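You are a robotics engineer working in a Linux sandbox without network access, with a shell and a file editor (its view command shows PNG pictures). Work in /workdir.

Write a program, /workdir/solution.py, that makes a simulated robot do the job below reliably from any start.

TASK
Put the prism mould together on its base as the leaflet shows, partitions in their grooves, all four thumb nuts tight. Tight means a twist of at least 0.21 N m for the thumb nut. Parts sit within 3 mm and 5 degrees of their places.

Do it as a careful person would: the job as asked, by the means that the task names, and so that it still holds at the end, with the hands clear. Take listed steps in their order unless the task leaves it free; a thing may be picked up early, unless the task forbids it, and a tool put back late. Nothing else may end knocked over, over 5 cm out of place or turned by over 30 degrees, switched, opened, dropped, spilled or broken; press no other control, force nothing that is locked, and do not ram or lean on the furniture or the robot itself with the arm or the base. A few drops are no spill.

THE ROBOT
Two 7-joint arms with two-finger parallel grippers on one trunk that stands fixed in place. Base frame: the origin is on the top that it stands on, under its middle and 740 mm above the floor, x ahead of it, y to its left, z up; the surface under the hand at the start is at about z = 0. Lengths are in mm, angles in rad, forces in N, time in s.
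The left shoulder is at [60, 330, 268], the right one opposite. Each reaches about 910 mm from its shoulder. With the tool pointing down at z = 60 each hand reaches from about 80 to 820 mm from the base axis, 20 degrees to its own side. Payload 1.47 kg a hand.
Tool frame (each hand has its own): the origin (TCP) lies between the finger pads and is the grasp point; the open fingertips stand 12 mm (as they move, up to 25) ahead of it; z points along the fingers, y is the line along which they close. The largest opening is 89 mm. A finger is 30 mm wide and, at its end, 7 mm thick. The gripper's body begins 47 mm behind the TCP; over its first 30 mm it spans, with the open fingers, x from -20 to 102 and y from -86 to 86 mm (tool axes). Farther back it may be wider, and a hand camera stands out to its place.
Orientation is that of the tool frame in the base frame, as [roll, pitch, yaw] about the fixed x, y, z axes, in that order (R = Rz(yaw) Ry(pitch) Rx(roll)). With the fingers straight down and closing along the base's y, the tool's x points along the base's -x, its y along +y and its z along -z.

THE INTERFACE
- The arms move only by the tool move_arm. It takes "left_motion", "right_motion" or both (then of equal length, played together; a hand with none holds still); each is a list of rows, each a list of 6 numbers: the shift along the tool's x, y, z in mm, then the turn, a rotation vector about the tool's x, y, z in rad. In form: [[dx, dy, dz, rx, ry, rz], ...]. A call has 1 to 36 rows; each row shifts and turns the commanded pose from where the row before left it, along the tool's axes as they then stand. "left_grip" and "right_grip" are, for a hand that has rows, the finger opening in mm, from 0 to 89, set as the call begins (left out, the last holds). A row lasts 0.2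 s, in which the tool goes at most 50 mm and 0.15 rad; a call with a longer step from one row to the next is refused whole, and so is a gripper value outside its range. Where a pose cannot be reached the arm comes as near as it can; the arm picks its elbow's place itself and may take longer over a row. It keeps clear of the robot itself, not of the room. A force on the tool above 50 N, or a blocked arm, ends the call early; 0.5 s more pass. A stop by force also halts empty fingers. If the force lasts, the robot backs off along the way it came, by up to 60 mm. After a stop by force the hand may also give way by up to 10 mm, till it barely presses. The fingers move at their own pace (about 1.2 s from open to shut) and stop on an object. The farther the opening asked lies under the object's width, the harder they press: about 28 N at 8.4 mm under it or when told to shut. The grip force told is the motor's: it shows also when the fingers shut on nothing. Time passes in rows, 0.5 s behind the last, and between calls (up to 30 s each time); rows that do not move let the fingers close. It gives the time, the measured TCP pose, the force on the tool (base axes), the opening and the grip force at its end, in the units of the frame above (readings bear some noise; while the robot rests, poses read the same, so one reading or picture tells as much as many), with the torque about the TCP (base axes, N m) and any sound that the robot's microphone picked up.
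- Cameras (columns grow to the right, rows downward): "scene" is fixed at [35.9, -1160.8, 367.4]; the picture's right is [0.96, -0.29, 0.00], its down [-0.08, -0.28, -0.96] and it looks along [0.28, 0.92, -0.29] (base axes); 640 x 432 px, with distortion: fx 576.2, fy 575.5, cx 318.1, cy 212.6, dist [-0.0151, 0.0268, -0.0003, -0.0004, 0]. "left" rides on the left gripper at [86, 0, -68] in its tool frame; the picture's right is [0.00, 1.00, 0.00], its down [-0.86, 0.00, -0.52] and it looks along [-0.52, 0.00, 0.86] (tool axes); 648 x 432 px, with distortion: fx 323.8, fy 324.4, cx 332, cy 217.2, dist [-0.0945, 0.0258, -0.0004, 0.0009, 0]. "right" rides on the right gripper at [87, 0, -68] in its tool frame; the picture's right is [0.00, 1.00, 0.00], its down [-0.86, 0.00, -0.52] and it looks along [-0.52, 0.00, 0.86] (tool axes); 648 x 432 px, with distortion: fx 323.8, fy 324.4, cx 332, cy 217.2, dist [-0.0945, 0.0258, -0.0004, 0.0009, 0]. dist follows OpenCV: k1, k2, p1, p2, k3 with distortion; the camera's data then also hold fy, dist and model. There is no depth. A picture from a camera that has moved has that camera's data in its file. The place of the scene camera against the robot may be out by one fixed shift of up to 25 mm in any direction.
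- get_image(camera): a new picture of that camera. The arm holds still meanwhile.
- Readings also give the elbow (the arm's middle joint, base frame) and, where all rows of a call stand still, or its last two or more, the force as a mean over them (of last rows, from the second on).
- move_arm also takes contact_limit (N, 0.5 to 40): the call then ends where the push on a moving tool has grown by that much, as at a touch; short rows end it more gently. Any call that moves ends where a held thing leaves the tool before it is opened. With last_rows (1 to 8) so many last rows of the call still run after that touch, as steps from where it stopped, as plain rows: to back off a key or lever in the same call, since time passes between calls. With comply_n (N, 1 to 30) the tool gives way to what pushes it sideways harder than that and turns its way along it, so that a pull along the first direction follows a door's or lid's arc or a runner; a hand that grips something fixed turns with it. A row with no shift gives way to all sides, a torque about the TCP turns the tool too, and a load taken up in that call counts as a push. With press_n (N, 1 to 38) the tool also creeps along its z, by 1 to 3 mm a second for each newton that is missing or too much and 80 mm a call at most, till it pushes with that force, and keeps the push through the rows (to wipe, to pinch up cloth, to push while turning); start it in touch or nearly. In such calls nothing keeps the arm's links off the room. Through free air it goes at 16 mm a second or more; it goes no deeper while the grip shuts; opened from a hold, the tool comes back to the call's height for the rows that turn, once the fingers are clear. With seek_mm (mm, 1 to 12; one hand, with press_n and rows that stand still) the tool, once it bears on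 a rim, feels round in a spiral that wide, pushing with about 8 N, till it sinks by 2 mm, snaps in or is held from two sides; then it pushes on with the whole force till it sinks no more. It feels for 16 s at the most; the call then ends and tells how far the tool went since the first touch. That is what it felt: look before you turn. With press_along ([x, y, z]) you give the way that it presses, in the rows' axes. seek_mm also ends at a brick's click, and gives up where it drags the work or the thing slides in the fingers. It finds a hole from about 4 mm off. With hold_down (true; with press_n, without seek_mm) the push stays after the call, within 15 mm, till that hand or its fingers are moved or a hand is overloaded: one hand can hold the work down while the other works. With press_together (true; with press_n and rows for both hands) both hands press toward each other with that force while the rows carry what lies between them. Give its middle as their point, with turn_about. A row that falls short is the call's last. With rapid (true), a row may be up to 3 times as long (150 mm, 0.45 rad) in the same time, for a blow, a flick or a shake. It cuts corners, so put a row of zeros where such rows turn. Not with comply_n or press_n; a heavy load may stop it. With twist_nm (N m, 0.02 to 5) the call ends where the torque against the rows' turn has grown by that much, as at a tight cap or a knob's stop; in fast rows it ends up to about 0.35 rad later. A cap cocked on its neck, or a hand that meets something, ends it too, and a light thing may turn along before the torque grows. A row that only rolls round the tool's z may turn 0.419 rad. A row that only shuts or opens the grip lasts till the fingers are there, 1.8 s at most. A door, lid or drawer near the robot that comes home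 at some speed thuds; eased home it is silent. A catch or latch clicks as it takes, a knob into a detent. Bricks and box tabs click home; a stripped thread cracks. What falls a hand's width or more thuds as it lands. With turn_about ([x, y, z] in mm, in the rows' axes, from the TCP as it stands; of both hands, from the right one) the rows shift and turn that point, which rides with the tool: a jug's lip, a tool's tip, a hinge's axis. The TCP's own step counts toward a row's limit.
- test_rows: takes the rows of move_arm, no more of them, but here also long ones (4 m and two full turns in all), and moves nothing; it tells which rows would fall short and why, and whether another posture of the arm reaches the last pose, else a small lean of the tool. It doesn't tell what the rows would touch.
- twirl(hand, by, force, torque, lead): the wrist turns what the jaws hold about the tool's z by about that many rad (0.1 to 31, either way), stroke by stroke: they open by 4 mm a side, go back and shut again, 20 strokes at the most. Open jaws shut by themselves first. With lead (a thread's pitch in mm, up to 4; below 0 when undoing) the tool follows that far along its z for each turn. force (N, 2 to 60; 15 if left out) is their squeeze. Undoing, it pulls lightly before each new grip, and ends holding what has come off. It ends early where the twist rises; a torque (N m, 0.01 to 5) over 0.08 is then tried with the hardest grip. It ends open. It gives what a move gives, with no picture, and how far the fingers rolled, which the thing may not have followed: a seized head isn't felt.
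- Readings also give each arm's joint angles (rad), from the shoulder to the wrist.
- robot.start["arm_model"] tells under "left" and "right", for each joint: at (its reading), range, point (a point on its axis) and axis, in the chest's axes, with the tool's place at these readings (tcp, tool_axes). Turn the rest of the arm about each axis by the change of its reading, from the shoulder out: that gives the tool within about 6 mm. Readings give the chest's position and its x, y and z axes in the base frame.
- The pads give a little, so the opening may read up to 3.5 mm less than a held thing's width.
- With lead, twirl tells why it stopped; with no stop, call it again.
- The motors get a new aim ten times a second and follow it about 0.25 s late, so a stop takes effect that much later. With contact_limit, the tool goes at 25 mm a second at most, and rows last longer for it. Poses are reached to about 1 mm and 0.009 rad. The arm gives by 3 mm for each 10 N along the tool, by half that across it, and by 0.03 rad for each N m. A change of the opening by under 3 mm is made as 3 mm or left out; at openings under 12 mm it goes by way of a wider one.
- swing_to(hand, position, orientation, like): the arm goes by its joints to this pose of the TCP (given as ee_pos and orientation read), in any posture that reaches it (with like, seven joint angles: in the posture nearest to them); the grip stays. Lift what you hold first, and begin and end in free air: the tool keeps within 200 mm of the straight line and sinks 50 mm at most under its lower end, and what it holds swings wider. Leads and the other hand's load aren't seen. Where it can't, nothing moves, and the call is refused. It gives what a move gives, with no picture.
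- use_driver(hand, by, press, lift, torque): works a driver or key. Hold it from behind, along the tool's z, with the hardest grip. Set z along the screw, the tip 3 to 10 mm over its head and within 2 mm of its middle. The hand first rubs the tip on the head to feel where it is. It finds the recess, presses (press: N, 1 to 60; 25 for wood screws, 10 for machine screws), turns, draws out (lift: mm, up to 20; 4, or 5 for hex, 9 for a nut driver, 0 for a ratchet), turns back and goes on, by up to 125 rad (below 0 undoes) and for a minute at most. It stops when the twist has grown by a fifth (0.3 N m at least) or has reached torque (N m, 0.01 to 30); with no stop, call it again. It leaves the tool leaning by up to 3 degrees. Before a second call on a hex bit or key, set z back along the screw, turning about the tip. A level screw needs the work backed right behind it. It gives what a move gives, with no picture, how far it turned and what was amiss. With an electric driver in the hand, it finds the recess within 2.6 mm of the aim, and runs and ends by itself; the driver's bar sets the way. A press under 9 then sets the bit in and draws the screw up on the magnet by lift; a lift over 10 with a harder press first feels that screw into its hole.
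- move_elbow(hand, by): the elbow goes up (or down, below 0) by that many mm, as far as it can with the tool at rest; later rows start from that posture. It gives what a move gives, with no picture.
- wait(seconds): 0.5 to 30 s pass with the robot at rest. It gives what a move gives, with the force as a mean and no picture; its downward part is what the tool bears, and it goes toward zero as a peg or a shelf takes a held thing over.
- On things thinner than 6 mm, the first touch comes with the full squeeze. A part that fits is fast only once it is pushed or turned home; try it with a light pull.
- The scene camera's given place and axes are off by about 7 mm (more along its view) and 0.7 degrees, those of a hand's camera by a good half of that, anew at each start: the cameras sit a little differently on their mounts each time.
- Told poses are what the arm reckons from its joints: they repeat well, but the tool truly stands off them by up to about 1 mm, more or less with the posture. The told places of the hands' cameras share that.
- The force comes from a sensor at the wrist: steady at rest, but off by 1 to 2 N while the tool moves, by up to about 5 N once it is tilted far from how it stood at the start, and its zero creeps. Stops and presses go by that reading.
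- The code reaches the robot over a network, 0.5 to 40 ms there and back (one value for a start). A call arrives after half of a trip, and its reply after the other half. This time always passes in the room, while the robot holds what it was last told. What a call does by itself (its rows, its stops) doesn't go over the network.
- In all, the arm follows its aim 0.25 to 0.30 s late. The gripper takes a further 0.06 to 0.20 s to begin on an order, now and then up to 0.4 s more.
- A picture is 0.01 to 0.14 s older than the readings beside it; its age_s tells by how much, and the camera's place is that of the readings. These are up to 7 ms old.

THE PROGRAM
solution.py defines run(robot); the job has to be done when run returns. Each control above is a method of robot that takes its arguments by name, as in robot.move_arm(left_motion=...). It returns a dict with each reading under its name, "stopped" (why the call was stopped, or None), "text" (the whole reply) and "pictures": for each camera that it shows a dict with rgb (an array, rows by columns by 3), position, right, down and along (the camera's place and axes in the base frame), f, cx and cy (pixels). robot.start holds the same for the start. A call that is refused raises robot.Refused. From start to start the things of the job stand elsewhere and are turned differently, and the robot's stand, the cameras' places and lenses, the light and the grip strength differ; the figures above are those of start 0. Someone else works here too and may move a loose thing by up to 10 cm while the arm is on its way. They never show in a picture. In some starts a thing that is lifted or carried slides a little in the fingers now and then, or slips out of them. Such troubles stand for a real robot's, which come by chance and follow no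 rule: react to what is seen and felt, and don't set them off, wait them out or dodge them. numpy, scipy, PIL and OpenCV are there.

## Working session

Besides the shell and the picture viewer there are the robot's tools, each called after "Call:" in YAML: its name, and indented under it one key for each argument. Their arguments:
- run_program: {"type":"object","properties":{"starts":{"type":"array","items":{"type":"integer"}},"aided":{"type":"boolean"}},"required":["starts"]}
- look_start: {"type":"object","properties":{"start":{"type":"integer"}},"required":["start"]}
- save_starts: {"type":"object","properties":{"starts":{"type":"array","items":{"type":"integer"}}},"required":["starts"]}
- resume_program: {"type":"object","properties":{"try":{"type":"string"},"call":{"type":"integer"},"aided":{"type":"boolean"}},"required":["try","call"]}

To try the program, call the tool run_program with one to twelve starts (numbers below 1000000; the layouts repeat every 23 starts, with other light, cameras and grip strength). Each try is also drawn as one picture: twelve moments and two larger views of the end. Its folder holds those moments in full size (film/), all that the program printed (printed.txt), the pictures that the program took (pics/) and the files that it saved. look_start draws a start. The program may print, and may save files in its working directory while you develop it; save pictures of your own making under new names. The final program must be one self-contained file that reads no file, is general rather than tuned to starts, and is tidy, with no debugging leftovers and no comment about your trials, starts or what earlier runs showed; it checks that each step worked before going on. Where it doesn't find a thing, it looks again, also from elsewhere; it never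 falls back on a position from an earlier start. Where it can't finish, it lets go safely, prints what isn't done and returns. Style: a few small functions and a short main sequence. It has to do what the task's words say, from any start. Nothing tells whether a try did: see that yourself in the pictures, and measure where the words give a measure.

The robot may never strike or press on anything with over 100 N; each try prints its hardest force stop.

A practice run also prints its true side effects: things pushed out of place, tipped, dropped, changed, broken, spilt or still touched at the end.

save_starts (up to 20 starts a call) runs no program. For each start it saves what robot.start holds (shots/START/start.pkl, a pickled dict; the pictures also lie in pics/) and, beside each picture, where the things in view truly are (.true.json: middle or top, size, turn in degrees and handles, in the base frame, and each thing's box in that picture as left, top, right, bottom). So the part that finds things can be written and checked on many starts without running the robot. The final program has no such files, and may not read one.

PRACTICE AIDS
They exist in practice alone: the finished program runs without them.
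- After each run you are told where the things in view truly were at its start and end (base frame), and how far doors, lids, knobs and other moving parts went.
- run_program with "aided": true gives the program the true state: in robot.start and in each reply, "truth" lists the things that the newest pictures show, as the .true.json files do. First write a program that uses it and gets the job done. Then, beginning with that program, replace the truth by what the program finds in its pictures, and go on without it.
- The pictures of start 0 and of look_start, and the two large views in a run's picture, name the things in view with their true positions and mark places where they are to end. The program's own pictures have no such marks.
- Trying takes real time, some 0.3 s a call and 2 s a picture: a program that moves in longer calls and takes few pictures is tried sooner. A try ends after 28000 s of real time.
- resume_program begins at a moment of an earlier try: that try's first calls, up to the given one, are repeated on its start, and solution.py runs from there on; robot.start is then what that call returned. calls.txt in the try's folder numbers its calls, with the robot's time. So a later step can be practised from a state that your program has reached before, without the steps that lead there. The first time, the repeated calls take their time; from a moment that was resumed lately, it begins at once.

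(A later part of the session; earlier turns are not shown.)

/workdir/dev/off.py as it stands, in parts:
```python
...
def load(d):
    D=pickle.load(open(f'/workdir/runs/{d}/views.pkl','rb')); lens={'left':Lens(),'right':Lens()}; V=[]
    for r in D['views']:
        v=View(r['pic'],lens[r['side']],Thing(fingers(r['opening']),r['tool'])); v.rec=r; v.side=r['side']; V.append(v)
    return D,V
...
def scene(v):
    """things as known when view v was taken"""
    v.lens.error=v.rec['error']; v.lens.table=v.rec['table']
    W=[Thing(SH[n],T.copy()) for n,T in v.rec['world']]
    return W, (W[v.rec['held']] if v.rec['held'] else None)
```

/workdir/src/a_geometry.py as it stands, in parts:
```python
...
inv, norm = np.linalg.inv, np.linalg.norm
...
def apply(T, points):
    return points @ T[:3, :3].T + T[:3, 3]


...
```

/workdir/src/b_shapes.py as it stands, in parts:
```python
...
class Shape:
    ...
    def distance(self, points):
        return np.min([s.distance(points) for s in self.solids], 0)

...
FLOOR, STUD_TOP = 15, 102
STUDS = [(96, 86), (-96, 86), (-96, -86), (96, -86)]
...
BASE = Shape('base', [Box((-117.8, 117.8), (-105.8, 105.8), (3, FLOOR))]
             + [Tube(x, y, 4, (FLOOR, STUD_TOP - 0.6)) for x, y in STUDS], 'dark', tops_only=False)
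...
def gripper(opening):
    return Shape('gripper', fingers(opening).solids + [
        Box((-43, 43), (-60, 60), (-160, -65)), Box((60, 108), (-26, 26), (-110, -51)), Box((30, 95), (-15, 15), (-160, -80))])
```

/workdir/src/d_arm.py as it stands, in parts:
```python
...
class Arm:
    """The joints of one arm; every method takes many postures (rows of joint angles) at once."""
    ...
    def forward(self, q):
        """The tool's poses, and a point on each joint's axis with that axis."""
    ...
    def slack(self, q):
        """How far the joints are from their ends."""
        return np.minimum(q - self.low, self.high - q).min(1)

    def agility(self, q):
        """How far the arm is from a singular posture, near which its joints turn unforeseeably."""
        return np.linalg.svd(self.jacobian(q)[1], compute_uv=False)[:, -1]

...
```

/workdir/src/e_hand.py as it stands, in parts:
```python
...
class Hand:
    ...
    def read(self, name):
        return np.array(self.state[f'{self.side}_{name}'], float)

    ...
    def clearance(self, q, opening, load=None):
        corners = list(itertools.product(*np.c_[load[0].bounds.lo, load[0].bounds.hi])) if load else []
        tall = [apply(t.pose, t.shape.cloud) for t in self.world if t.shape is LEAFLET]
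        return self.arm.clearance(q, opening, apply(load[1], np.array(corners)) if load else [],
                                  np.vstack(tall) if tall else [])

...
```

View /workdir/runs/035_start203/film.png

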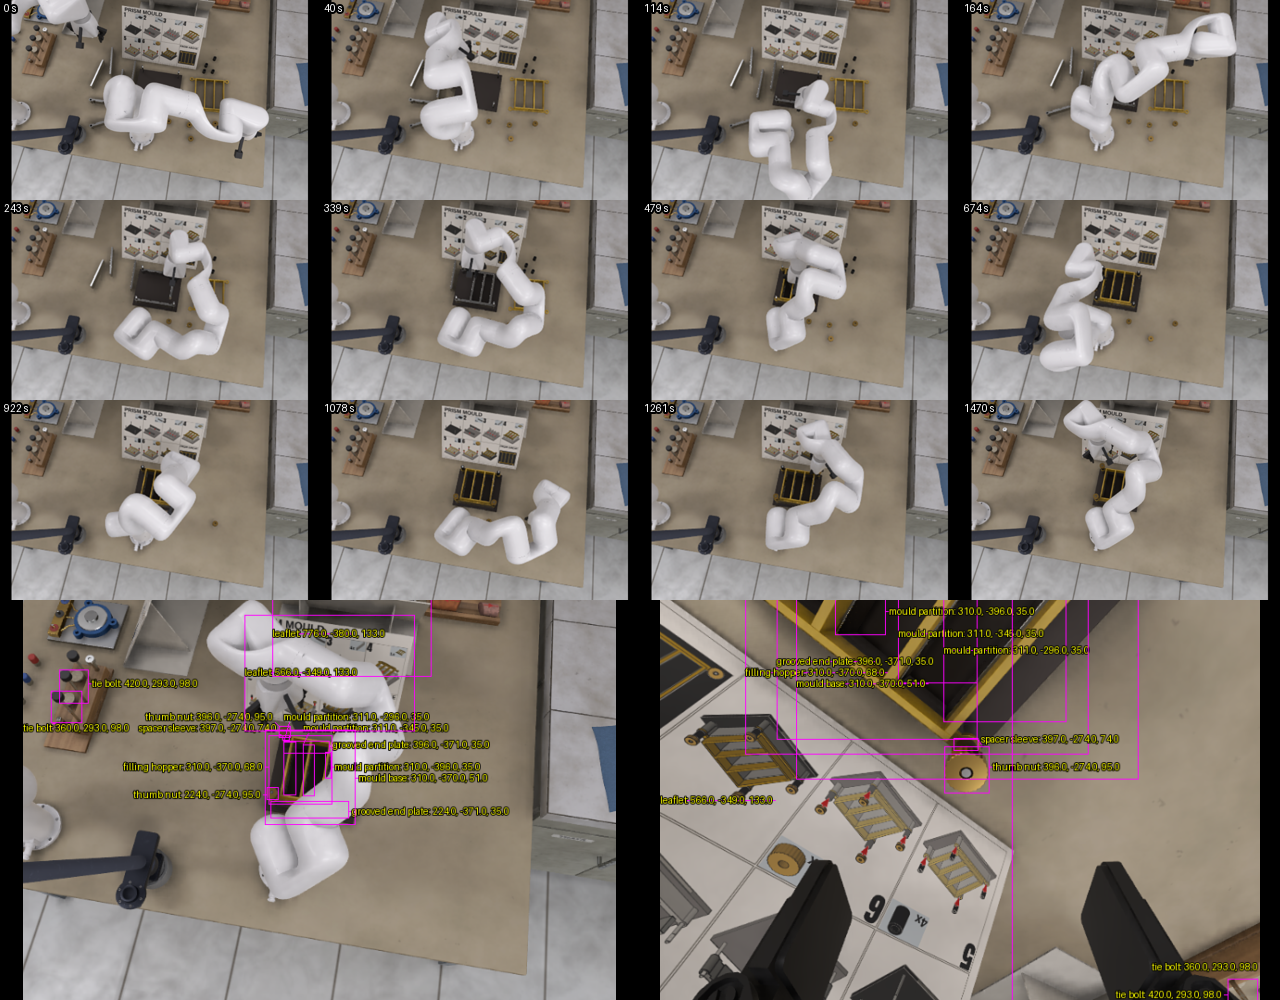

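```bash
cd /workdir && grep -v "swing left\|swing right" runs/035_start220/log.txt | sed -n 1,110p | cut -c1-230; grep -n "REFUSED" runs/035_start220/log.txt | head -1; grep -i -m3 "refus" runs/035_start220/calls.txt
```

```text
[v9 c33] stock [('lea', 548, -74), ('hop', 256, 61), ('end', 774, 215), ('end', 725, 323), ('par', 682, 49), ('par', 713, 19), ('par', 810, 50), ('par', 868, -5), ('sle', 291, -69), ('sle', 248, -77), ('sle', 254, -130), ('sle', 2
[v9 c33] stock [('lea', 548, -74), ('hop', 256, 61), ('end', 774, 215), ('end', 725, 323), ('par', 682, 49), ('par', 713, 19), ('par', 810, 50), ('par', 868, -5), ('sle', 291, -69), ('sle', 248, -77), ('sle', 254, -130), ('sle', 2
#### snapshot 0 call 33 clock 53.8
[v9 c36] trip end plate [725. 323.  -1.] [530. 176.  13.] lean -0.25 cost 15.65
[v10 c38] hover 0.99 D[ 0.22 -0.02 -0.09] r[ 0.  -0.2 -0.6]
[v10 c41] gripped 12.00 25.2 [ 0.6 -0.4  0.9] D[0.1  0.12 1.2 ] r[ 2.6  0.1 -3.9]
[v11 c43] held 0.98 D[0.02 0.07 0.19] r[ 2.6 -0.5 -3.8] -0.02 12.00
[v12 c46] slide [np.float32(0.96), np.float32(0.96), np.float32(0.94), np.float32(0.92), np.float32(0.52)] D[ 0.02  0.02 -0.13] r[ 0.   0.  -0.3]
[v12 c46] mould 0.85 D[-0.13  0.12 -0.  ] r[-0.  -0.   1.5]
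[v12 c47] aimed D[-0.08  0.05 -0.31] r[ 0.  -0.4  1. ] [ 0.  -0.5 -6.6] [0.08 0.02 0.02]
[v12 c54] felt [0.35 0.45 0.12] [-1.  -0.7 -5.7] [0.09 0.02 0.06]
[v13 c58] mould 0.81 D[ 0.09 -0.11  0.08] r[-0.  -0.  -0.6]
[v13 c58] placed [0.93 0.76 0.67] D[-0.31 -0.24  0.18] r[ 0.1 -0.9 -1.1]
#### snapshot 1 call 59 clock 117.0
[v13 c62] trip end plate [774. 215.  -1.] [530.   4.  13.] lean -0.25 cost 18.29
[v14 c64] hover 0.98 D[-0.21 -0.09 -0.07] r[-0.  -0.1  1. ]
[v14 c67] gripped 12.00 24.7 [ 0.1 -0.5  0.4] D[ 0.03  0.01 -0.18] r[ 3.9 -1.6 -1.4]
[v15 c69] held 0.97 D[-0.03  0.27  0.03] r[ 3.9 -2.1 -1.3] 0.12 12.00
[v16 c72] slide [np.float32(0.89), np.float32(0.89), np.float32(0.87), np.float32(0.86), np.float32(0.36)] D[ 0.07 -0.04 -0.04] r[ 0.  -0.  -0.1]
[v16 c72] mould 0.87 D[-0.15  0.26 -0.4 ] r[-0. -0. -0.]
[v16 c73] aimed D[ 0.1  -0.12 -0.54] r[-0.  -4.9  1.2] [-0.1 -0.4 -6.5] [0.08 0.02 0.01]
[v16 c80] felt [ 0.54 -0.42  0.65] [-0.8 -0.3 -4.5] [0.08 0.18 0.02]
[v17 c84] mould 0.86 D[-0.17 -0.2   0.18] r[ 0.1 -0.  -0.1]
[v17 c84] placed [0.94 0.78 0.67] D[ 0.58 -0.06  0.16] r[-0.   1.  -0.6]
#### snapshot 2 call 85 clock 155.9
[v17 c88] drag partition 24 [682.  49.  47.] [ 0. -0. -1.] [  0. 220.   0.]
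[v18 c93] dragging 10.10 [-0.1  0.2 -0.1] 
[v19 c95] dragged 10.10 [ 1.1 -1.5  0.1] 
[v24 c115] find mould [np.float32(0.28), np.float32(0.93)] D[ 8.61 21.71 -0.01] r[ -0.3   0.1 165. ]
[v24 c115] stock [('lea', 548, -74), ('hop', 255, 61), ('par', 684, 271), ('par', 714, 19), ('par', 811, 49), ('par', 868, -4), ('sle', 291, -69), ('sle', 248, -77), ('sle', 254, -130), ('sle', 249, -172), ('thu', 400, 323), ('thu
[v24 c115] stock [('lea', 548, -74), ('hop', 255, 61), ('par', 684, 271), ('par', 714, 19), ('par', 811, 49), ('par', 868, -4), ('sle', 291, -69), ('sle', 248, -77), ('sle', 254, -130), ('sle', 249, -172), ('thu', 400, 323), ('thu
[v24 c118] trip partition [684. 271.  -2.] [465.  99.  13.] lean -0.30 cost 16.42
[v25 c120] hover 0.91 D[-0.66 -0.07 -0.04] r[-0.  -0.1 -2.3]
[v25 c123] gripped 10.10 24.7 [1.4 0.9 0.2] D[-0.57 -0.12 -0.43] r[ 5.7 -3.2  3.1]
[v26 c125] held 0.74 D[0.21 0.01 0.1 ] r[ 5.7 -3.3  3.4] -0.23 10.10
[v27 c128] slide [np.float32(0.69), np.float32(0.69), np.float32(0.74), np.float32(0.75), np.float32(0.67)] D[-0.04  0.17 -7.68] r[ 0.   0.  -0.2]
[v27 c128] mould 0.87 D[-0.16 -0.1   0.26] r[ 0.2 -0.   0.8]
[v27 c131] aimed D[-0.06 -0.12 -0.65] r[-0.6 -1.   1.5] [ 1.4  1.3 -5. ] [-0.14  0.21 -0.03]
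[v27 c138] felt [-0.38  0.33 -7.3 ] [ 1.5  1.1 -5. ] [-0.11  0.23 -0.04]
[v28 c142] mould 0.92 D[ 0.02  0.19 -0.13] r[ 0.1  0.1 -0.1]
[v28 c142] placed [0.69 0.62 0.59] D[ 0.68  0.02 -0.02] r[-0.  -0.  -1.4]
#### snapshot 3 call 143 clock 249.4
[v28 c146] trip partition [714.  19.  -2.] [514. 108.  13.] lean -0.30 cost 19.42
[v29 c148] hover 0.92 D[ 0.28  0.54 -0.33] r[-0.   0.1 -7.4]
[v30 c151] TROUBLE the fingers met something on the way to the partition [714.  31.  58.] 261.70 
[v35 c171] find mould [np.float32(0.94), np.float32(0.94)] D[ 0.18 -0.11 -0.  ] r[ 0.1 -0.1 -0.2]
[v35 c171] stock [('lea', 548, -74), ('hop', 255, 61), ('par', 714, 19), ('par', 810, 50), ('par', 868, -5), ('sle', 291, -69), ('sle', 248, -77), ('sle', 254, -130), ('sle', 249, -172), ('thu', 400, 323), ('thu', 486, 242), ('thu
[v35 c171] stock [('lea', 548, -74), ('hop', 255, 61), ('par', 714, 19), ('par', 810, 50), ('par', 868, -5), ('sle', 291, -69), ('sle', 248, -77), ('sle', 254, -130), ('sle', 249, -172), ('thu', 400, 323), ('thu', 486, 242), ('thu
[v35 c174] trip partition [714.  19.  -2.] [514. 108.  13.] lean -0.30 cost 19.62
[v36 c176] hover 0.95 D[ 0.89  0.74 -0.17] r[-0.   0.  -3.1]
[v37 c179] TROUBLE the fingers met something on the way to the partition [714.  30.  52.] 311.10 
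[v42 c199] find mould [np.float32(0.94), np.float32(0.94)] D[ 0.01  0.12 -0.  ] r[ 0.   0.  -0.3]
[v42 c199] stock [('lea', 548, -74), ('hop', 256, 61), ('par', 714, 19), ('par', 810, 50), ('par', 868, -5), ('sle', 292, -69), ('sle', 248, -77), ('sle', 254, -130), ('sle', 249, -172), ('thu', 401, 323), ('thu', 486, 243), ('thu
[v42 c199] stock [('lea', 548, -74), ('hop', 256, 61), ('par', 714, 19), ('par', 810, 50), ('par', 868, -5), ('sle', 292, -69), ('sle', 248, -77), ('sle', 254, -130), ('sle', 249, -172), ('thu', 401, 323), ('thu', 486, 243), ('thu
[v42 c202] trip partition [714.  19.  -2.] [514. 108.  13.] lean -0.30 cost 19.59
[v43 c204] hover 0.98 D[ 0.72  0.29 -0.  ] r[-0.  -0.2 -4.8]
[v44 c207] TROUBLE the fingers met something on the way to the partition [714.  29.  49.] 362.20 
[v49 c227] find mould [np.float32(0.94), np.float32(0.94)] D[-0.03 -0.05 -0.  ] r[-0.4  0.  -0.4]
[v49 c227] stock [('lea', 548, -74), ('hop', 256, 61), ('par', 713, 19), ('par', 810, 50), ('par', 868, -4), ('sle', 292, -69), ('sle', 248, -77), ('sle', 254, -130), ('sle', 249, -172), ('thu', 401, 323), ('thu', 486, 243), ('thu
[v49 c227] stock [('lea', 548, -74), ('hop', 256, 61), ('par', 713, 19), ('par', 810, 50), ('par', 868, -4), ('sle', 292, -69), ('sle', 248, -77), ('sle', 254, -130), ('sle', 249, -172), ('thu', 401, 323), ('thu', 486, 243), ('thu
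[v49 c230] trip partition [713.  19.  -2.] [514. 108.  13.] lean -0.30 cost 19.89
[v50 c232] hover 0.91 D[ 0.54 -0.07 -0.09] r[-0.   0.  -2.3]
[v50 c235] gripped 10.10 24.7 [ 1.5  1.1 -2.7] D[ 0.04  0.28 -0.99] r[-0.2 -0.6  4.2]
[v51 c237] held 0.78 D[-0.61 -0.04  0.11] r[-0.2 -0.8  3.9] -0.06 10.10
[v52 c240] slide [np.float32(0.71), np.float32(0.67), np.float32(0.7), np.float32(0.68), np.float32(0.67)] D[-0.05  0.05 -1.34] r[ 0.   0.  -0.1]
[v52 c240] mould 0.88 D[-0.35  0.14 -0.18] r[ 0.1 -0.   0.3]
[v52 c241] aimed D[ 0.04  0.22 -0.28] r[ 1.4  2.6 -2.6] [ 1.7  1.1 -4.8] [-0.11  0.27 -0.05]
[v52 c248] felt [ 0.72  0.19 -2.58] [ 0.5  1.5 -2.2] [0.11 0.31 0.03]
[v53 c252] mould 0.88 D[ 0.3 -0.1 -0. ] r[ 0.  -0.1 -0.3]
[v53 c252] placed [0.85 0.77 0.61] D[ 0.12 -0.55 -0.07] r[ 0.2  0.2 -0.1]
#### snapshot 4 call 253 clock 435.9
[v53 c256] drag partition 31.70 [802.  58.  35.] [ 0.33 -0.33 -0.88] [-110.  191.    0.]
[v54 c261] dragging 10.10 [-0.2  0.1  1.7] 
[v55 c263] dragged 10.10 [ 1.8  0.9 -5. ] 
[v60 c283] find mould [np.float32(0.95), np.float32(0.95)] D[-0.02 -0.   -0.  ] r[0.  0.  0.3]
[v60 c283] stock [('lea', 548, -74), ('hop', 256, 61), ('par', 701, 241), ('par', 868, -4), ('sle', 291, -69), ('sle', 248, -77), ('sle', 254, -130), ('sle', 249, -172), ('thu', 401, 323), ('thu', 486, 243), ('thu', 308, 196), ('t
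[v60 c283] stock [('lea', 548, -74), ('hop', 256, 61), ('par', 701, 241), ('par', 868, -4), ('sle', 291, -69), ('sle', 248, -77), ('sle', 254, -130), ('sle', 249, -172), ('thu', 401, 323), ('thu', 486, 243), ('thu', 308, 196), ('t
[v60 c286] trip partition [701. 241.  -2.] [563. 116.  13.] lean -0.30 cost 13.87
[v61 c288] hover 0.89 D[ 0.    0.31 -0.03] r[-0.  -0.1 -1.8]
[v61 c291] gripped 10.10 25.0 [1.  1.1 0.4] D[-0.52  0.32  0.2 ] r[ 1.8  1.8 -0.9]
[v62 c293] held 0.65 D[-0.27  0.27  0.09] r[ 1.8  1.6 -0.6] 0.21 10.10
[v63 c296] slide [np.float32(0.56), np.float32(0.62), np.float32(0.65), np.float32(0.59), np.float32(0.52)] D[ 0.02  0.   -6.48] r[-0.   0.  -0.1]
[v63 c296] mould 0.86 D[-0.05  0.05  0.31] r[ 0.1 -0.1 -0.3]
[v63 c301] aimed D[ 0.25 -0.42  0.49] r[ 1.5 -2.  -4.3] [ 1.9  1.1 -4.9] [-0.11  0.31 -0.07]
[v63 c308] felt [-0.07  0.11 -6.81] [ 1.4  1.2 -4.9] [-0.09  0.3  -0.11]
[v64 c312] mould 0.86 D[-0.33  0.03 -0.31] r[ 0.1 -0.  -0.2]
[v64 c312] placed [0.82 0.72 0.62] D[-0.17 -0.55 -0.  ] r[ 0.2 -0.   1.6]
#### snapshot 5 call 313 clock 533.4
[v64 c316] drag partition 41.60 [851.   1.  40.] [ 0.68 -0.22 -0.7 ] [-110.  191.    0.]
[v65 c321] dragging 10.10 [-0.1 -0.2  1.9] 
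[v66 c323] dragged 10.10 [ 1.2  0.  -2.5] 
[v71 c343] find mould [np.float32(0.96), np.float32(0.96), np.float32(0.23)] D[ 0.38  0.   -0.  ] r[0.  0.  0.6]
[v71 c343] stock [('lea', 548, -74), ('hop', 255, 61), ('par', 759, 186), ('sle', 291, -69), ('sle', 248, -77), ('sle', 254, -130), ('sle', 249, -172), ('thu', 400, 323), ('thu', 486, 243), ('thu', 308, 196), ('thu', 188, 285)]
[v71 c343] stock [('lea', 548, -74), ('hop', 255, 61), ('par', 759, 186), ('sle', 291, -69), ('sle', 248, -77), ('sle', 254, -130), ('sle', 249, -172), ('thu', 400, 323), ('thu', 486, 243), ('thu', 308, 196), ('thu', 188, 285)]
[v71 c346] trip partition [759. 186.  -2.] [612. 124.  13.] lean -0.30 cost 16.85
[v72 c348] hover 0.90 D[ 0.13 -0.01 -0.17] r[-0.  -0.   1.1]
[v72 c351] gripped 10.10 24.6 [-1.  -0.5  0.7] D[ 0.44  0.03 -0.07] r[-1.8  6.3  1.6]
[v73 c353] held 0.80 D[0.13 0.62 0.09] r[-1.8  6.   2.1] 0.68 10.10
[v74 c356] slide [np.float32(0.75), np.float32(0.75), np.float32(0.75), np.float32(0.77), np.float32(0.64)] D[-0.02 -0.04 -3.25] r[-0.   0.1  0. ]
[v74 c356] mould 0.92 D[-0.02 -0.19 -0.22] r[ 0.1 -0.2 -1. ]
[v74 c359] aimed D[ 0.33 -0.22  0.31] r[-6.3  1.5  1.5] [-0.2 -0.8 -4.6] [ 0.06 -0.03 -0.01]
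[v74 c366] felt [ 0.39 -0.46 -3.3 ] [-0.3 -0.8 -2.2] [ 0.09 -0.07 -0.03]
[v75 c370] mould 0.92 D[0.07 0.14 0.18] r[ 0.1 -0.2  0.7]
[v75 c370] placed [0.99 0.9  0.7 ] D[ 0.99  0.03 -0.01] r[-0.   0.1  1.3]
#### snapshot 6 call 371 clock 628.3
[v75 c374] trip hopper [255.  61.  -1.] [539. 112.  53.] lean -0.15 cost 16.63
[v76 c376] hover 1.00 D[-0.12  0.2   0.32] r[-0.   2.2  0. ]
[v76 c379] gripped 56.10 24.8 [-0.5 -0.2  0.9] D[-0.11 -0.17 -0.23] r[-0.3  4.   4.1]
[v77 c381] held 0.86 D[ 0.5  0.3 -0. ] r[-0.3  2.5  3.7] 0.31 56.10
[v78 c384] slide [np.float32(0.82), np.float32(0.8), np.float32(0.12), np.float32(-0.02), np.float32(0.16)] D[-0.02 -0.15 -0.3 ] r[0.2 0.1 0.7]
218:   swing left REFUSED [ 0.77  0.4   0.69  1.67 -0.59  1.35 -0.99] [458.  45. 284.] dev 0.51 dq 0.51 t 0.0
```

```bash
cd /workdir && cat show.py | head -40; sed -n 146,153p runs/035_start220/calls.txt | cut -c1-400; sed -n 90,98p runs/035_start220/calls.txt | cut -c1-300; python3 show.py runs/035_start220 18,19,29,30 1
```

```text
exec(open('dev/off.py').read())
# show.py run views(comma) [scale] [box] [raw]
D,V=load(sys.argv[1]); sc=float(sys.argv[3]) if len(sys.argv)>3 else 1
box=eval(sys.argv[4]) if len(sys.argv)>4 else None; raw=len(sys.argv)>5
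ims=[]
for k in eval('['+sys.argv[2]+']'):
    W,h=scene(V[k]); im=draw(V[k],[] if raw else [t for t in W if t.shape is not COLUMN],W,sc,box)
    cv2.putText(im,str(k),(5,20),0,.7,(0,255,0),2); ims.append(im)
save('a',ims,max(1,1400//ims[0].shape[1]))
146 257.1 s test_rows
147 258.8 s move_arm
148 258.8 s get_image
149 259.9 s move_arm
150 261.7 s move_arm
151 261.7 s get_image
152 263.7 s move_arm
153 265.0 s move_arm
90 163.5 s move_arm
91 165.4 s move_arm
92 166.8 s move_arm
93 166.8 s get_image
94 173.9 s move_arm
95 173.9 s get_image
96 175.0 s move_arm
97 176.1 s move_arm
98 178.2 s move_armTraceback (most recent call last):
  File "/workdir/show.py", line 3, in <module>
    D,V=load(sys.argv[1]); sc=float(sys.argv[3]) if len(sys.argv)>3 else 1
        ~~~~^^^^^^^^^^^^^
  File "<string>", line 7, in load
FileNotFoundError: [Errno 2] No such file or directory: '/workdir/runs/runs/035_start220/views.pkl'
```

View /workdir/v/a.png

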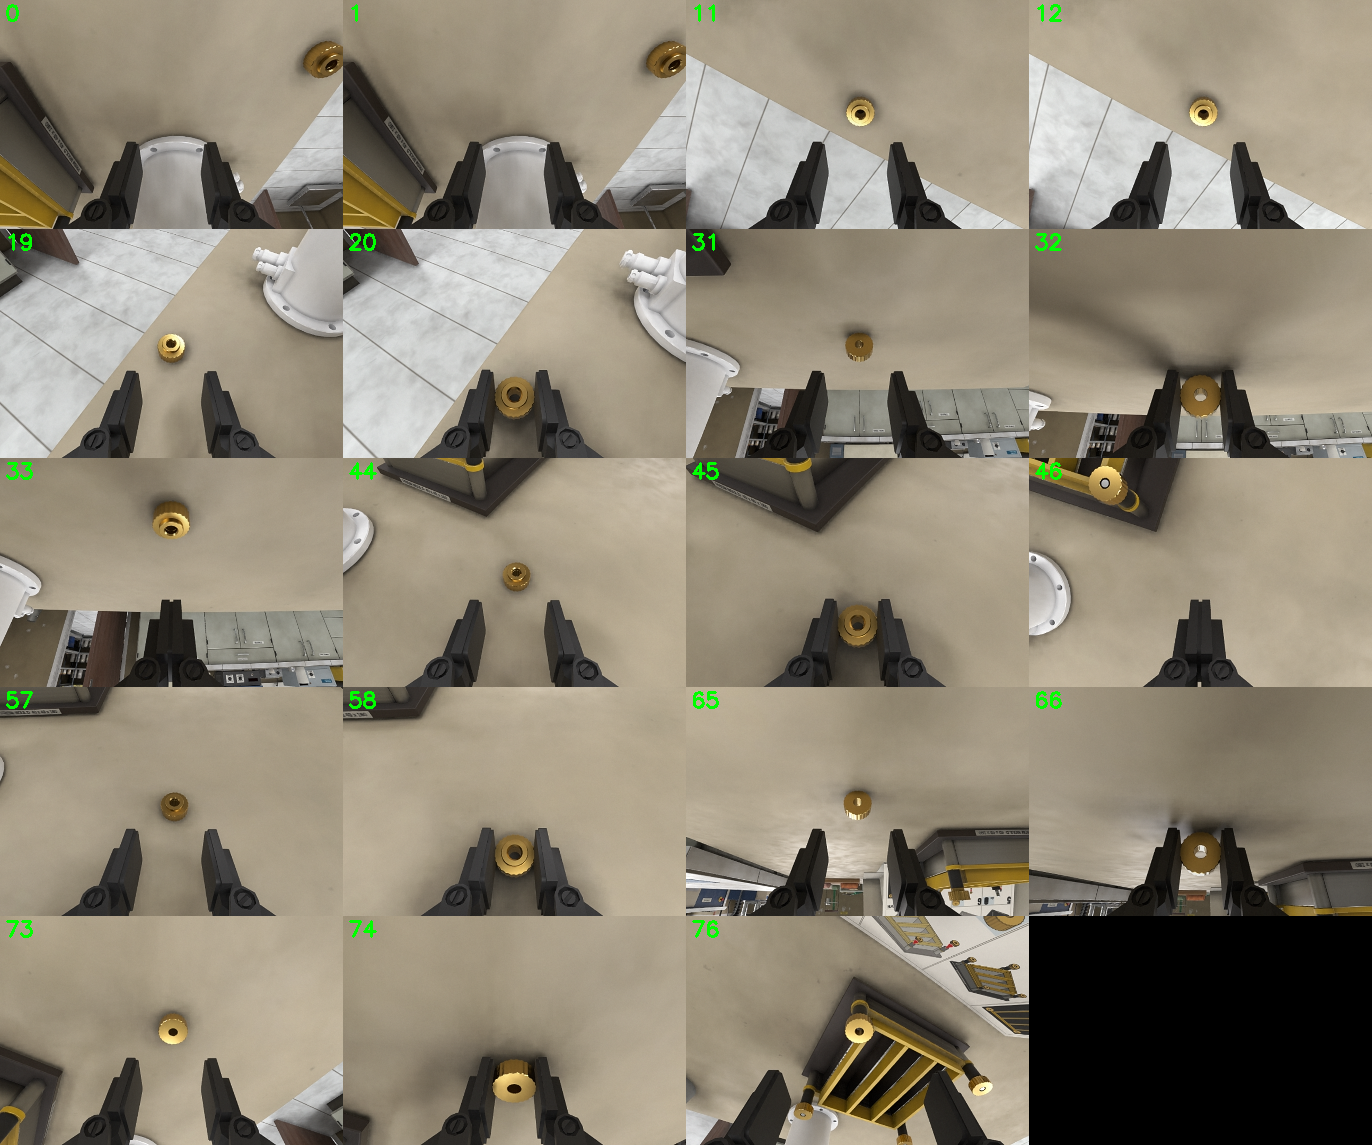

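```bash
cd /workdir && python3 show.py 035_start220 18,19,29,30,37,44 1
```

```text
(no output)
```

View /workdir/v/a.png

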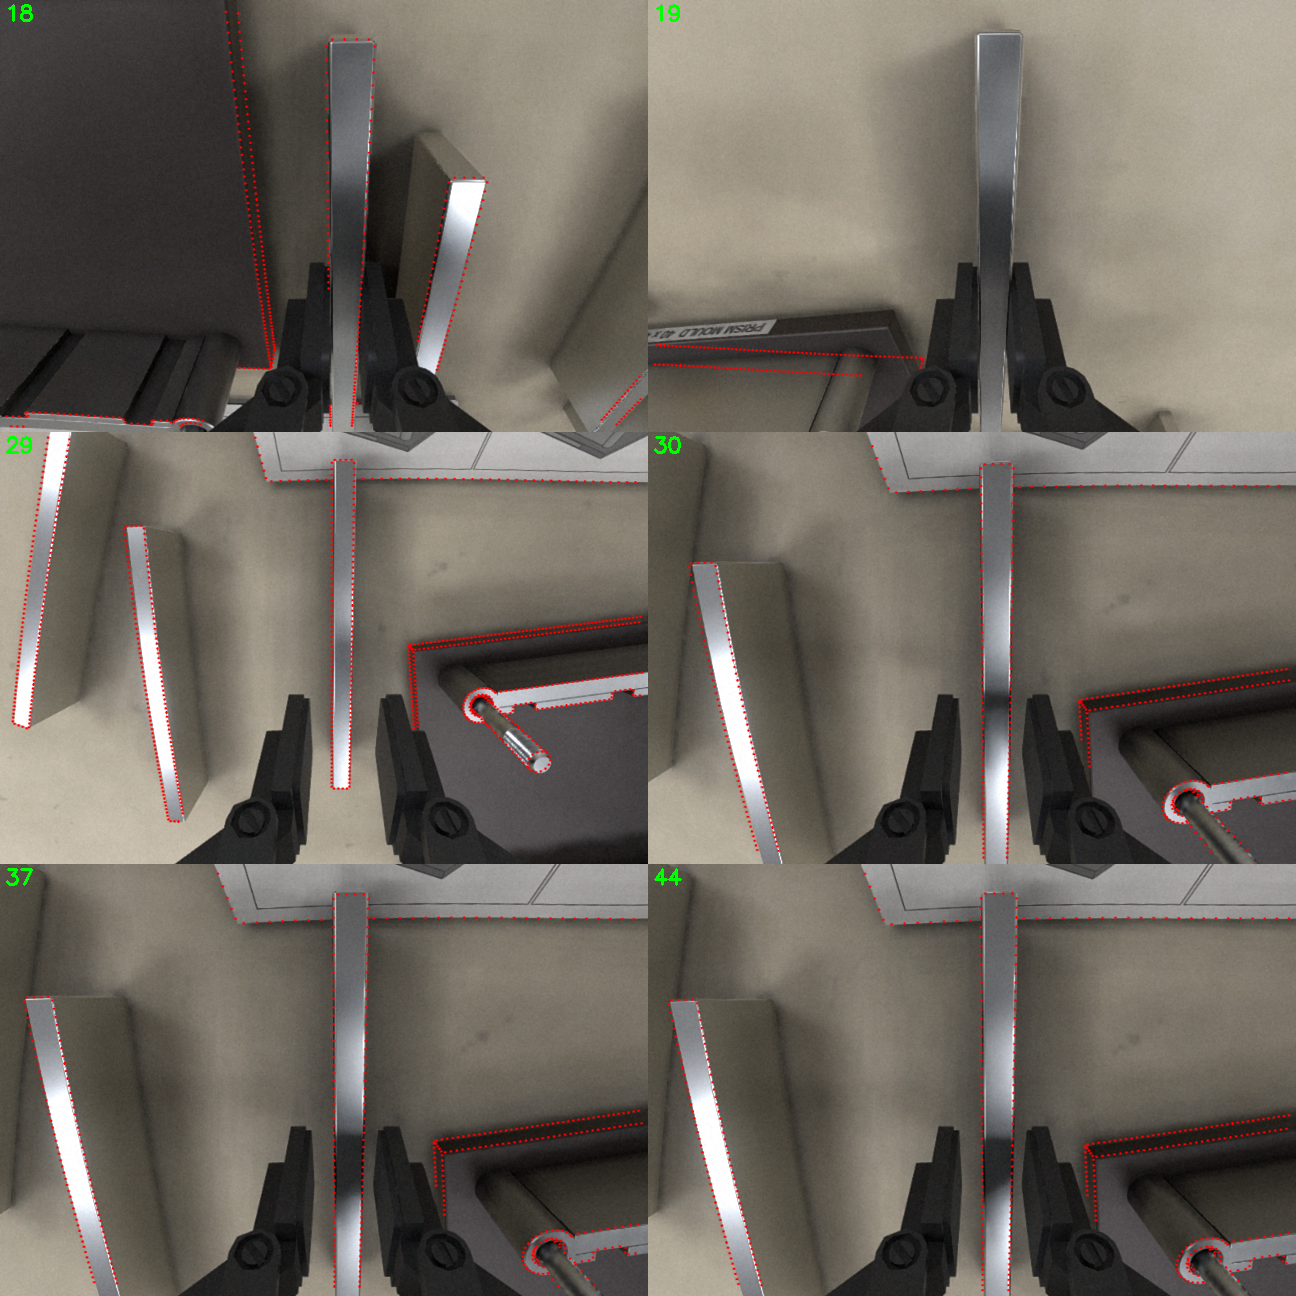

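```bash
cd /workdir && cat dev/off.py | head -40; cat > t24.py <<'E'
exec(open('dev/off.py').read())
D,V=load('035_start220')
for k in (18,19,30,37,44,51):
    W,h=scene(V[k]); b=[t for t in W if t.shape is BASE][0]; T=V[k].tool if hasattr(V[k],'tool') else D['views'][k]['tool']
    tops=apply(inv(T)@b.pose,np.array([[x,y,STUD_TOP] for x,y in STUDS]))
    print(k,D['views'][k]['opening'],T[:3,3].round(1),tops[np.argsort(norm(tops,axis=1))[:2]].round(1).tolist(), gripper(round(D['views'][k]['opening'])).distance(apply(inv(T)@b.pose,BASE.cloud)).min())
E
python3 t24.py
```

```text
"""offline helpers: exec the src files and rebuild views"""
import glob,pickle,json,sys,time
exec(''.join(open(f).read() for f in sorted(glob.glob('/workdir/src/*.py'))))
np.set_printoptions(suppress=True, linewidth=200, precision=2)
SH={s.name:s for s in globals().values() if isinstance(s,Shape)}
def load(d):
    D=pickle.load(open(f'/workdir/runs/{d}/views.pkl','rb')); lens={'left':Lens(),'right':Lens()}; V=[]
    for r in D['views']:
        v=View(r['pic'],lens[r['side']],Thing(fingers(r['opening']),r['tool'])); v.rec=r; v.side=r['side']; V.append(v)
    return D,V
def draw(view,things,world=None,scale=1,box=None,col=(255,0,0)):
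    im=view.data['rgb'].copy()
    x0,y0=(0,0) if box is None else box[:2]
    if box is not None: im=im[box[1]:box[3],box[0]:box[2]]
    im=cv2.resize(im,None,fx=scale,fy=scale,interpolation=cv2.INTER_CUBIC)
    for t in things:
        e=view.edges(t,things if world is None else world)
        if len(e)==0: continue
        uv=(view.project(apply(t.pose,e[:,:3]))-(x0,y0)+0.5)*scale-0.5
        for p in uv: cv2.circle(im,tuple(np.round(p*16).astype(int)),10,col,-1,cv2.LINE_AA,4)
    return im
def save(name,ims,cols=2):
    if not isinstance(ims,list): ims=[ims]
    ims=[np.dstack([(i*255).clip(0,255)]*3).astype(np.uint8) if i.ndim==2 else i for i in ims]
    h=max(i.shape[0] for i in ims); w=max(i.shape[1] for i in ims); cols=min(cols,len(ims)); rows=-(-len(ims)//cols)
    M=np.zeros((h*rows,w*cols,3),np.uint8)
    for k,i in enumerate(ims): M[k//cols*h:k//cols*h+i.shape[0],k%cols*w:k%cols*w+i.shape[1]]=i
    cv2.imwrite('/workdir/v/'+name+'.png',M[...,::-1])
def truth(start):
    out={}
    for f in glob.glob(f'/workdir/shots/{start%23}/pics/*.true.json'):
        for t in json.load(open(f))['things']: out[(t['name'],tuple(t['centre']))]=t
    return list(out.values())
def calibrated(d):
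    D,V=load(d); lens=V[-1].lens; base=Thing(BASE,D['base']); lens.learn_table(V)
    base.pose=pose(base.place*(1,1,0),turn_of(base.pose)*Z)
    for reach in (10,4): fit([base],V,[base],(8,8,1,.0003,.0003,.05),reach=reach,lens=lens)
    world=[Thing(COLUMN,pose((60,y,0))) for y in (330,-330)]+[Thing(COLUMN,pose()),base]
    return D,V,base,world
def scene(v):
18 10.1 [682.1  48.7  48.3] [[-43.1, -57.4, -52.0], [128.8, -52.6, -52.0]] 13.638626910030212
19 10.1 [683.  268.3  48.6] [[-91.2, -58.7, -51.8], [-87.5, -250.7, -52.1]] 46.29213110420218
30 23.5 [714.1  30.9  58.3] [[-0.7, 66.7, -43.9], [-163.5, 90.6, -94.0]] 5.717285816866379
37 22.9 [714.   29.7  51.5] [[-0.3, 66.5, -50.7], [-163.3, 89.3, -100.4]] 5.996505058702496
44 23.1 [714.4  29.   49. ] [[0.2, 66.6, -53.7], [-162.4, 89.5, -104.8]] 6.0952452849343075
51 10.1 [713.4  27.   44.4] [[-0.6, 65.5, -58.8], [-163.5, 87.5, -109.5]] 6.498181571497248
```

```bash
cd /workdir && sed -n 210,220p runs/035_start220/log.txt | cut -c1-200; echo ...; grep -n "REFUSED" runs/035_start220/log.txt | tail -1; n=$(grep -n "REFUSED" runs/035_start220/log.txt | tail -1 | cut -d: -f1); sed -n "$n,$((n+8))p" runs/035_start220/log.txt | cut -c1-200; grep -c swing runs/035_start220/calls.txt; cat > t25.py <<'E'
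exec(open('dev/off.py').read())
S=pickle.load(open('runs/035_start220/snap_7.pkl','rb'))
arm=Arm(S['start'],'left'); q=np.array([[0.77,0.4,0.69,1.67,-0.59,1.35,-0.99]])
T,p,a=arm.forward(q); print(T[0].round(2)); print(p[0].round()); print(arm.clearance(q,40,[],[]),arm.slack(q),arm.agility(q))
E
python3 t25.py
```

```text
   swing left ok [ 0.36 -0.04  0.14  1.86  0.12  0.98 -0.33] [528.  50. 344.] dev 0.11 dq 0.72 t 2.4
   swing left ok [ 0.49 -0.63  0.48  2.32  0.26  1.05  0.06] [256. -17. 344.] dev 0.01 dq 0.59 t 2.3
   swing left ok [ 0.57 -0.84  0.38  2.37 -0.07  1.59  1.61] [220. 150. 344.] dev 0.04 dq 1.55 t 2.5
   swing left ok [ 0.16  0.57 -0.1   1.04  0.03  1.18  0.08] [761. 267. 344.] dev 0.02 dq 1.51 t 2.7
[v96 c509] find mould [np.float32(0.91), np.float32(0.91)] D[-0.38 -0.3  -0.  ] r[-0.4  1.2  0.9]
[v96 c509] stock [('lea', 548, -74), ('sle', 278, -160), ('thu', 400, 323), ('thu', 486, 243), ('thu', 309, 196), ('thu', 188, 285)]
[v96 c509] stock [('lea', 548, -74), ('sle', 278, -160), ('thu', 400, 323), ('thu', 486, 243), ('thu', 309, 196), ('thu', 188, 285)]
   swing left ok [ 0.47  0.13  0.19  1.71 -0.07  1.42 -0.73] [458.  45. 284.] dev 0.06 dq 0.82 t 1.9
   swing left REFUSED [ 0.77  0.4   0.69  1.67 -0.59  1.35 -0.99] [458.  45. 284.] dev 0.51 dq 0.51 t 0.0
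   swing left ok [ 0.35 -0.1   0.2   1.84 -0.13  1.58 -0.58] [423. 149. 328.] dev 0.01 dq 0.23 t 1.0
   swing left REFUSED [ 0.77  0.4   0.69  1.67 -0.59  1.35 -0.99] [423. 149. 328.] dev 0.51 dq 0.51 t 0.0
...
386:   swing left REFUSED [ 0.77  0.4   0.69  1.67 -0.59  1.35 -0.99] [386. 419. 345.] dev 1.31 dq 1.31 t 0.0
   swing left REFUSED [ 0.77  0.4   0.69  1.67 -0.59  1.35 -0.99] [386. 419. 345.] dev 1.31 dq 1.31 t 0.0
   swing left ok [ 0.85  0.38  0.59  1.68 -0.55  1.33  2.13] [ 252. -174.  210.] dev 0.02 dq 3.43 t 5.4
[v96 c597] drag sleeve 0 [ 271. -164.   53.] [ 0.3   0.17 -0.94] [30. 17.  0.]
   swing left ok [ 0.55  0.14  0.87  1.47 -0.3   1.54  2.15] [ 223. -156.  395.] dev 0.03 dq 0.35 t 3.1
   swing left ok [ 0.37  0.18  0.14  1.5  -0.33  1.64  2.09] [523. 163. 344.] dev 0.00 dq 0.70 t 2.3
   swing left ok [ 0.65  0.02  0.02  1.78 -0.25  1.07  0.76] [517.  22. 344.] dev 0.27 dq 1.33 t 2.3
   swing left ok [ 0.79 -0.56  0.25  2.32  0.06  1.03  0.22] [254. -17. 344.] dev 0.02 dq 0.58 t 1.5
   swing left ok [ 0.74 -0.79  0.28  2.36 -0.15  1.61  1.72] [219. 150. 344.] dev 0.04 dq 1.50 t 2.5
   swing left ok [ 0.2   0.57 -0.17  1.04  0.07  1.18  0.06] [761. 267. 344.] dev 0.02 dq 1.63 t 2.8
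172
[[  -0.81   -0.5     0.3   252.26]
 [  -0.47    0.87    0.17 -174.87]
 [  -0.34    0.     -0.94  211.34]
 [   0.      0.      0.      1.  ]]
[[  60.  330.  268.]
 [  60.  330.  268.]
 [ 142.  250.  538.]
 [ 146.  200.  522.]
 [ 181. -143.  457.]
 [ 181. -143.  457.]
 [ 208. -201.  352.]]
[40.42] [1.49] [0.32]
```

```bash
cd /workdir && grep -v "swing left\|swing right" runs/035_start220/log.txt | sed -n 110,260p | grep "trip\|drag\|TROUBLE\|stock\|snapshot\|level" | cut -c1-170
```

```text
#### snapshot 7 call 398 clock 663.5
[v79 c401] trip sleeve [291. -69.  -1.] [619. 213.  59.] lean 0.00 cost 20.35
#### snapshot 8 call 426 clock 701.3
[v83 c429] trip sleeve [248. -77.  -1.] [430. 181.  59.] lean 0.00 cost 17.45
#### snapshot 9 call 455 clock 740.3
[v87 c458] trip sleeve [ 254. -130.   -1.] [458.  12.  59.] lean 0.00 cost 16.81
#### snapshot 10 call 481 clock 774.9
[v91 c484] drag sleeve 0 [ 249. -172.   54.] [ 0. -0. -1.] [30. 17.  0.]
[v96 c509] stock [('lea', 548, -74), ('sle', 278, -160), ('thu', 400, 323), ('thu', 486, 243), ('thu', 309, 196), ('thu', 188, 285)]
[v96 c509] stock [('lea', 548, -74), ('sle', 278, -160), ('thu', 400, 323), ('thu', 486, 243), ('thu', 309, 196), ('thu', 188, 285)]
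[v96 c597] drag sleeve 0 [ 271. -164.   53.] [ 0.3   0.17 -0.94] [30. 17.  0.]
[v101 c623] stock [('lea', 548, -74), ('sle', 305, -148), ('thu', 400, 323), ('thu', 486, 243), ('thu', 308, 196), ('thu', 188, 285)]
[v101 c623] stock [('lea', 548, -74), ('sle', 305, -148), ('thu', 400, 323), ('thu', 486, 243), ('thu', 308, 196), ('thu', 188, 285)]
[v101 c627] trip sleeve [ 305. -148.   -2.] [647.  43.  59.] lean 0.43 cost 27.98
[v104 c643] level 2.50 False D[1.49 0.66 1.61] r[ 0.   6.8 -0.1] 3.40 [ 1.8 -0.7  4.8] [ 0.02  0.15 -0.01]
[v104 c645] level 2.50 False D[1.96 0.95 0.37] r[-2.   8.8 -0.1] 4.90 [ 1.8 -1.6  6.3] [-0.02  0.13 -0.02]
[v104 c649] level 8.50 False D[0.86 0.72 0.03] r[ 0.   6.8 -0.1] 1.40 [ 2.7 -2.4  2.8] [-0.05  0.17 -0.04]
[v104 c652] level 11.50 False D[1.48 0.97 0.84] r[0.4 6.8 0.8] 1.30 [ 2.8 -2.1  2.7] [-0.02  0.18 -0.04]
[v111 c685] stock [('lea', 548, -74), ('sle', 648, 43), ('thu', 400, 323), ('thu', 486, 243), ('thu', 309, 196), ('thu', 188, 285)]
[v111 c685] stock [('lea', 548, -74), ('sle', 648, 43), ('thu', 400, 323), ('thu', 486, 243), ('thu', 309, 196), ('thu', 188, 285)]
[v111 c688] trip sleeve [648.  43.  59.] [646.  43.  59.] lean 0.00 cost 12.58
#### snapshot 11 call 713 clock 1182.0
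[v115 c716] trip thumb nut [486. 243.  -2.] [618. 213.  93.] lean 0.00 cost 13.19
[v118 c731] level 2.50 False D[ 0.48 -1.24  1.1 ] r[0.9 5.3 2.2] 1.70 [ 1.5 -0.5  1.6] [-0.03  0.14  0.03]
#### snapshot 12 call 845 clock 1371.0
[v120 c848] trip thumb nut [400. 323.  -2.] [429. 181.  92.] lean 0.00 cost 12.25
[v123 c862] level 2.50 False D[ 0.41 -0.83  1.46] r[-1.4  5.5  2.4] 2.60 [ 1.6 -1.   2.5] [-0.03  0.13  0.02]
#### snapshot 13 call 982 clock 1566.1
[v125 c985] trip thumb nut [309. 196.  -1.] [457.  12.  93.] lean 0.00 cost 15.17
[v128 c999] level 2.50 False D[-0.4  -0.78  1.33] r[-1.9 -2.3 -1.6] 3.00 [ 1.6 -0.9  2.8] [-0.1   0.14  0.01]
```

```bash
cd /workdir && for s in 204 206 208; do echo == $s; grep -A12 "TROUBLE" runs/035_start$s/log.txt | grep -v swing | grep "trip\|drag\|TROUBLE\|stock\|hover" | cut -c1-330; done; grep -c "level" runs/035_*/log.txt
```

```text
== 204
[v82 c614] TROUBLE the thumb nut slipped out of the fingers [ 223. -467.  167.] 889.40 
== 206
[v13 c50] TROUBLE the end plate slipped out of the fingers [182. -75. 104.] 86.70 
[v57 c314] TROUBLE the sleeve is not where it was [ 473. -623.   98.] 470.70 
[v67 c348] stock [('lea', 483, -351), ('sle', 473, -728, -3, array([ 0., -0.,  1.])), ('sle', 535, -627, -3, array([ 0., -0.,  1.])), ('thu', 188, -647), ('thu', 87, -532), ('thu', 152, -524), ('thu', 88, -629), ('sle', 482, -657, -2, array([ 0., -0.,  1.]))]
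[v82 c447] TROUBLE the thumb nut slipped out of the fingers [ 153. -529.   94.] 660.90 
== 208
[v13 c48] TROUBLE the end plate slipped out of the fingers [ 302. -320.  162.] 91.80 
[v70 c414] TROUBLE the thumb nut slipped out of the fingers [ 152. -534.  137.] 640.00 
[v80 c448] stock [('lea', 483, -350), ('thu', 79, -516, -2, array([-0.,  0.,  1.])), ('thu', 175, -665, -2, array([-0., -0.,  1.])), ('thu', 70, -625, -1, array([0., 0., 1.])), ('thu_', 174, -502, 14, array([ 0.,  0., -1.]))]
[v88 c597] TROUBLE the thumb nut slipped out of the fingers [ 182. -656.  153.] 912.40 
[v100 c638] TROUBLE the thumb nut is not where it was [ 306. -535.   94.] 983.70 
[v112 c679] TROUBLE the thumb nut is not where it was [ 304. -552.   82.] 1052.60 
runs/035_start200/log.txt:2
runs/035_start201/log.txt:2
runs/035_start202/log.txt:4
runs/035_start203/log.txt:1
runs/035_start204/log.txt:6
runs/035_start205/log.txt:2
runs/035_start206/log.txt:7
runs/035_start207/log.txt:2
runs/035_start208/log.txt:0
runs/035_start209/log.txt:2
runs/035_start215/log.txt:4
runs/035_start220/log.txt:10
```

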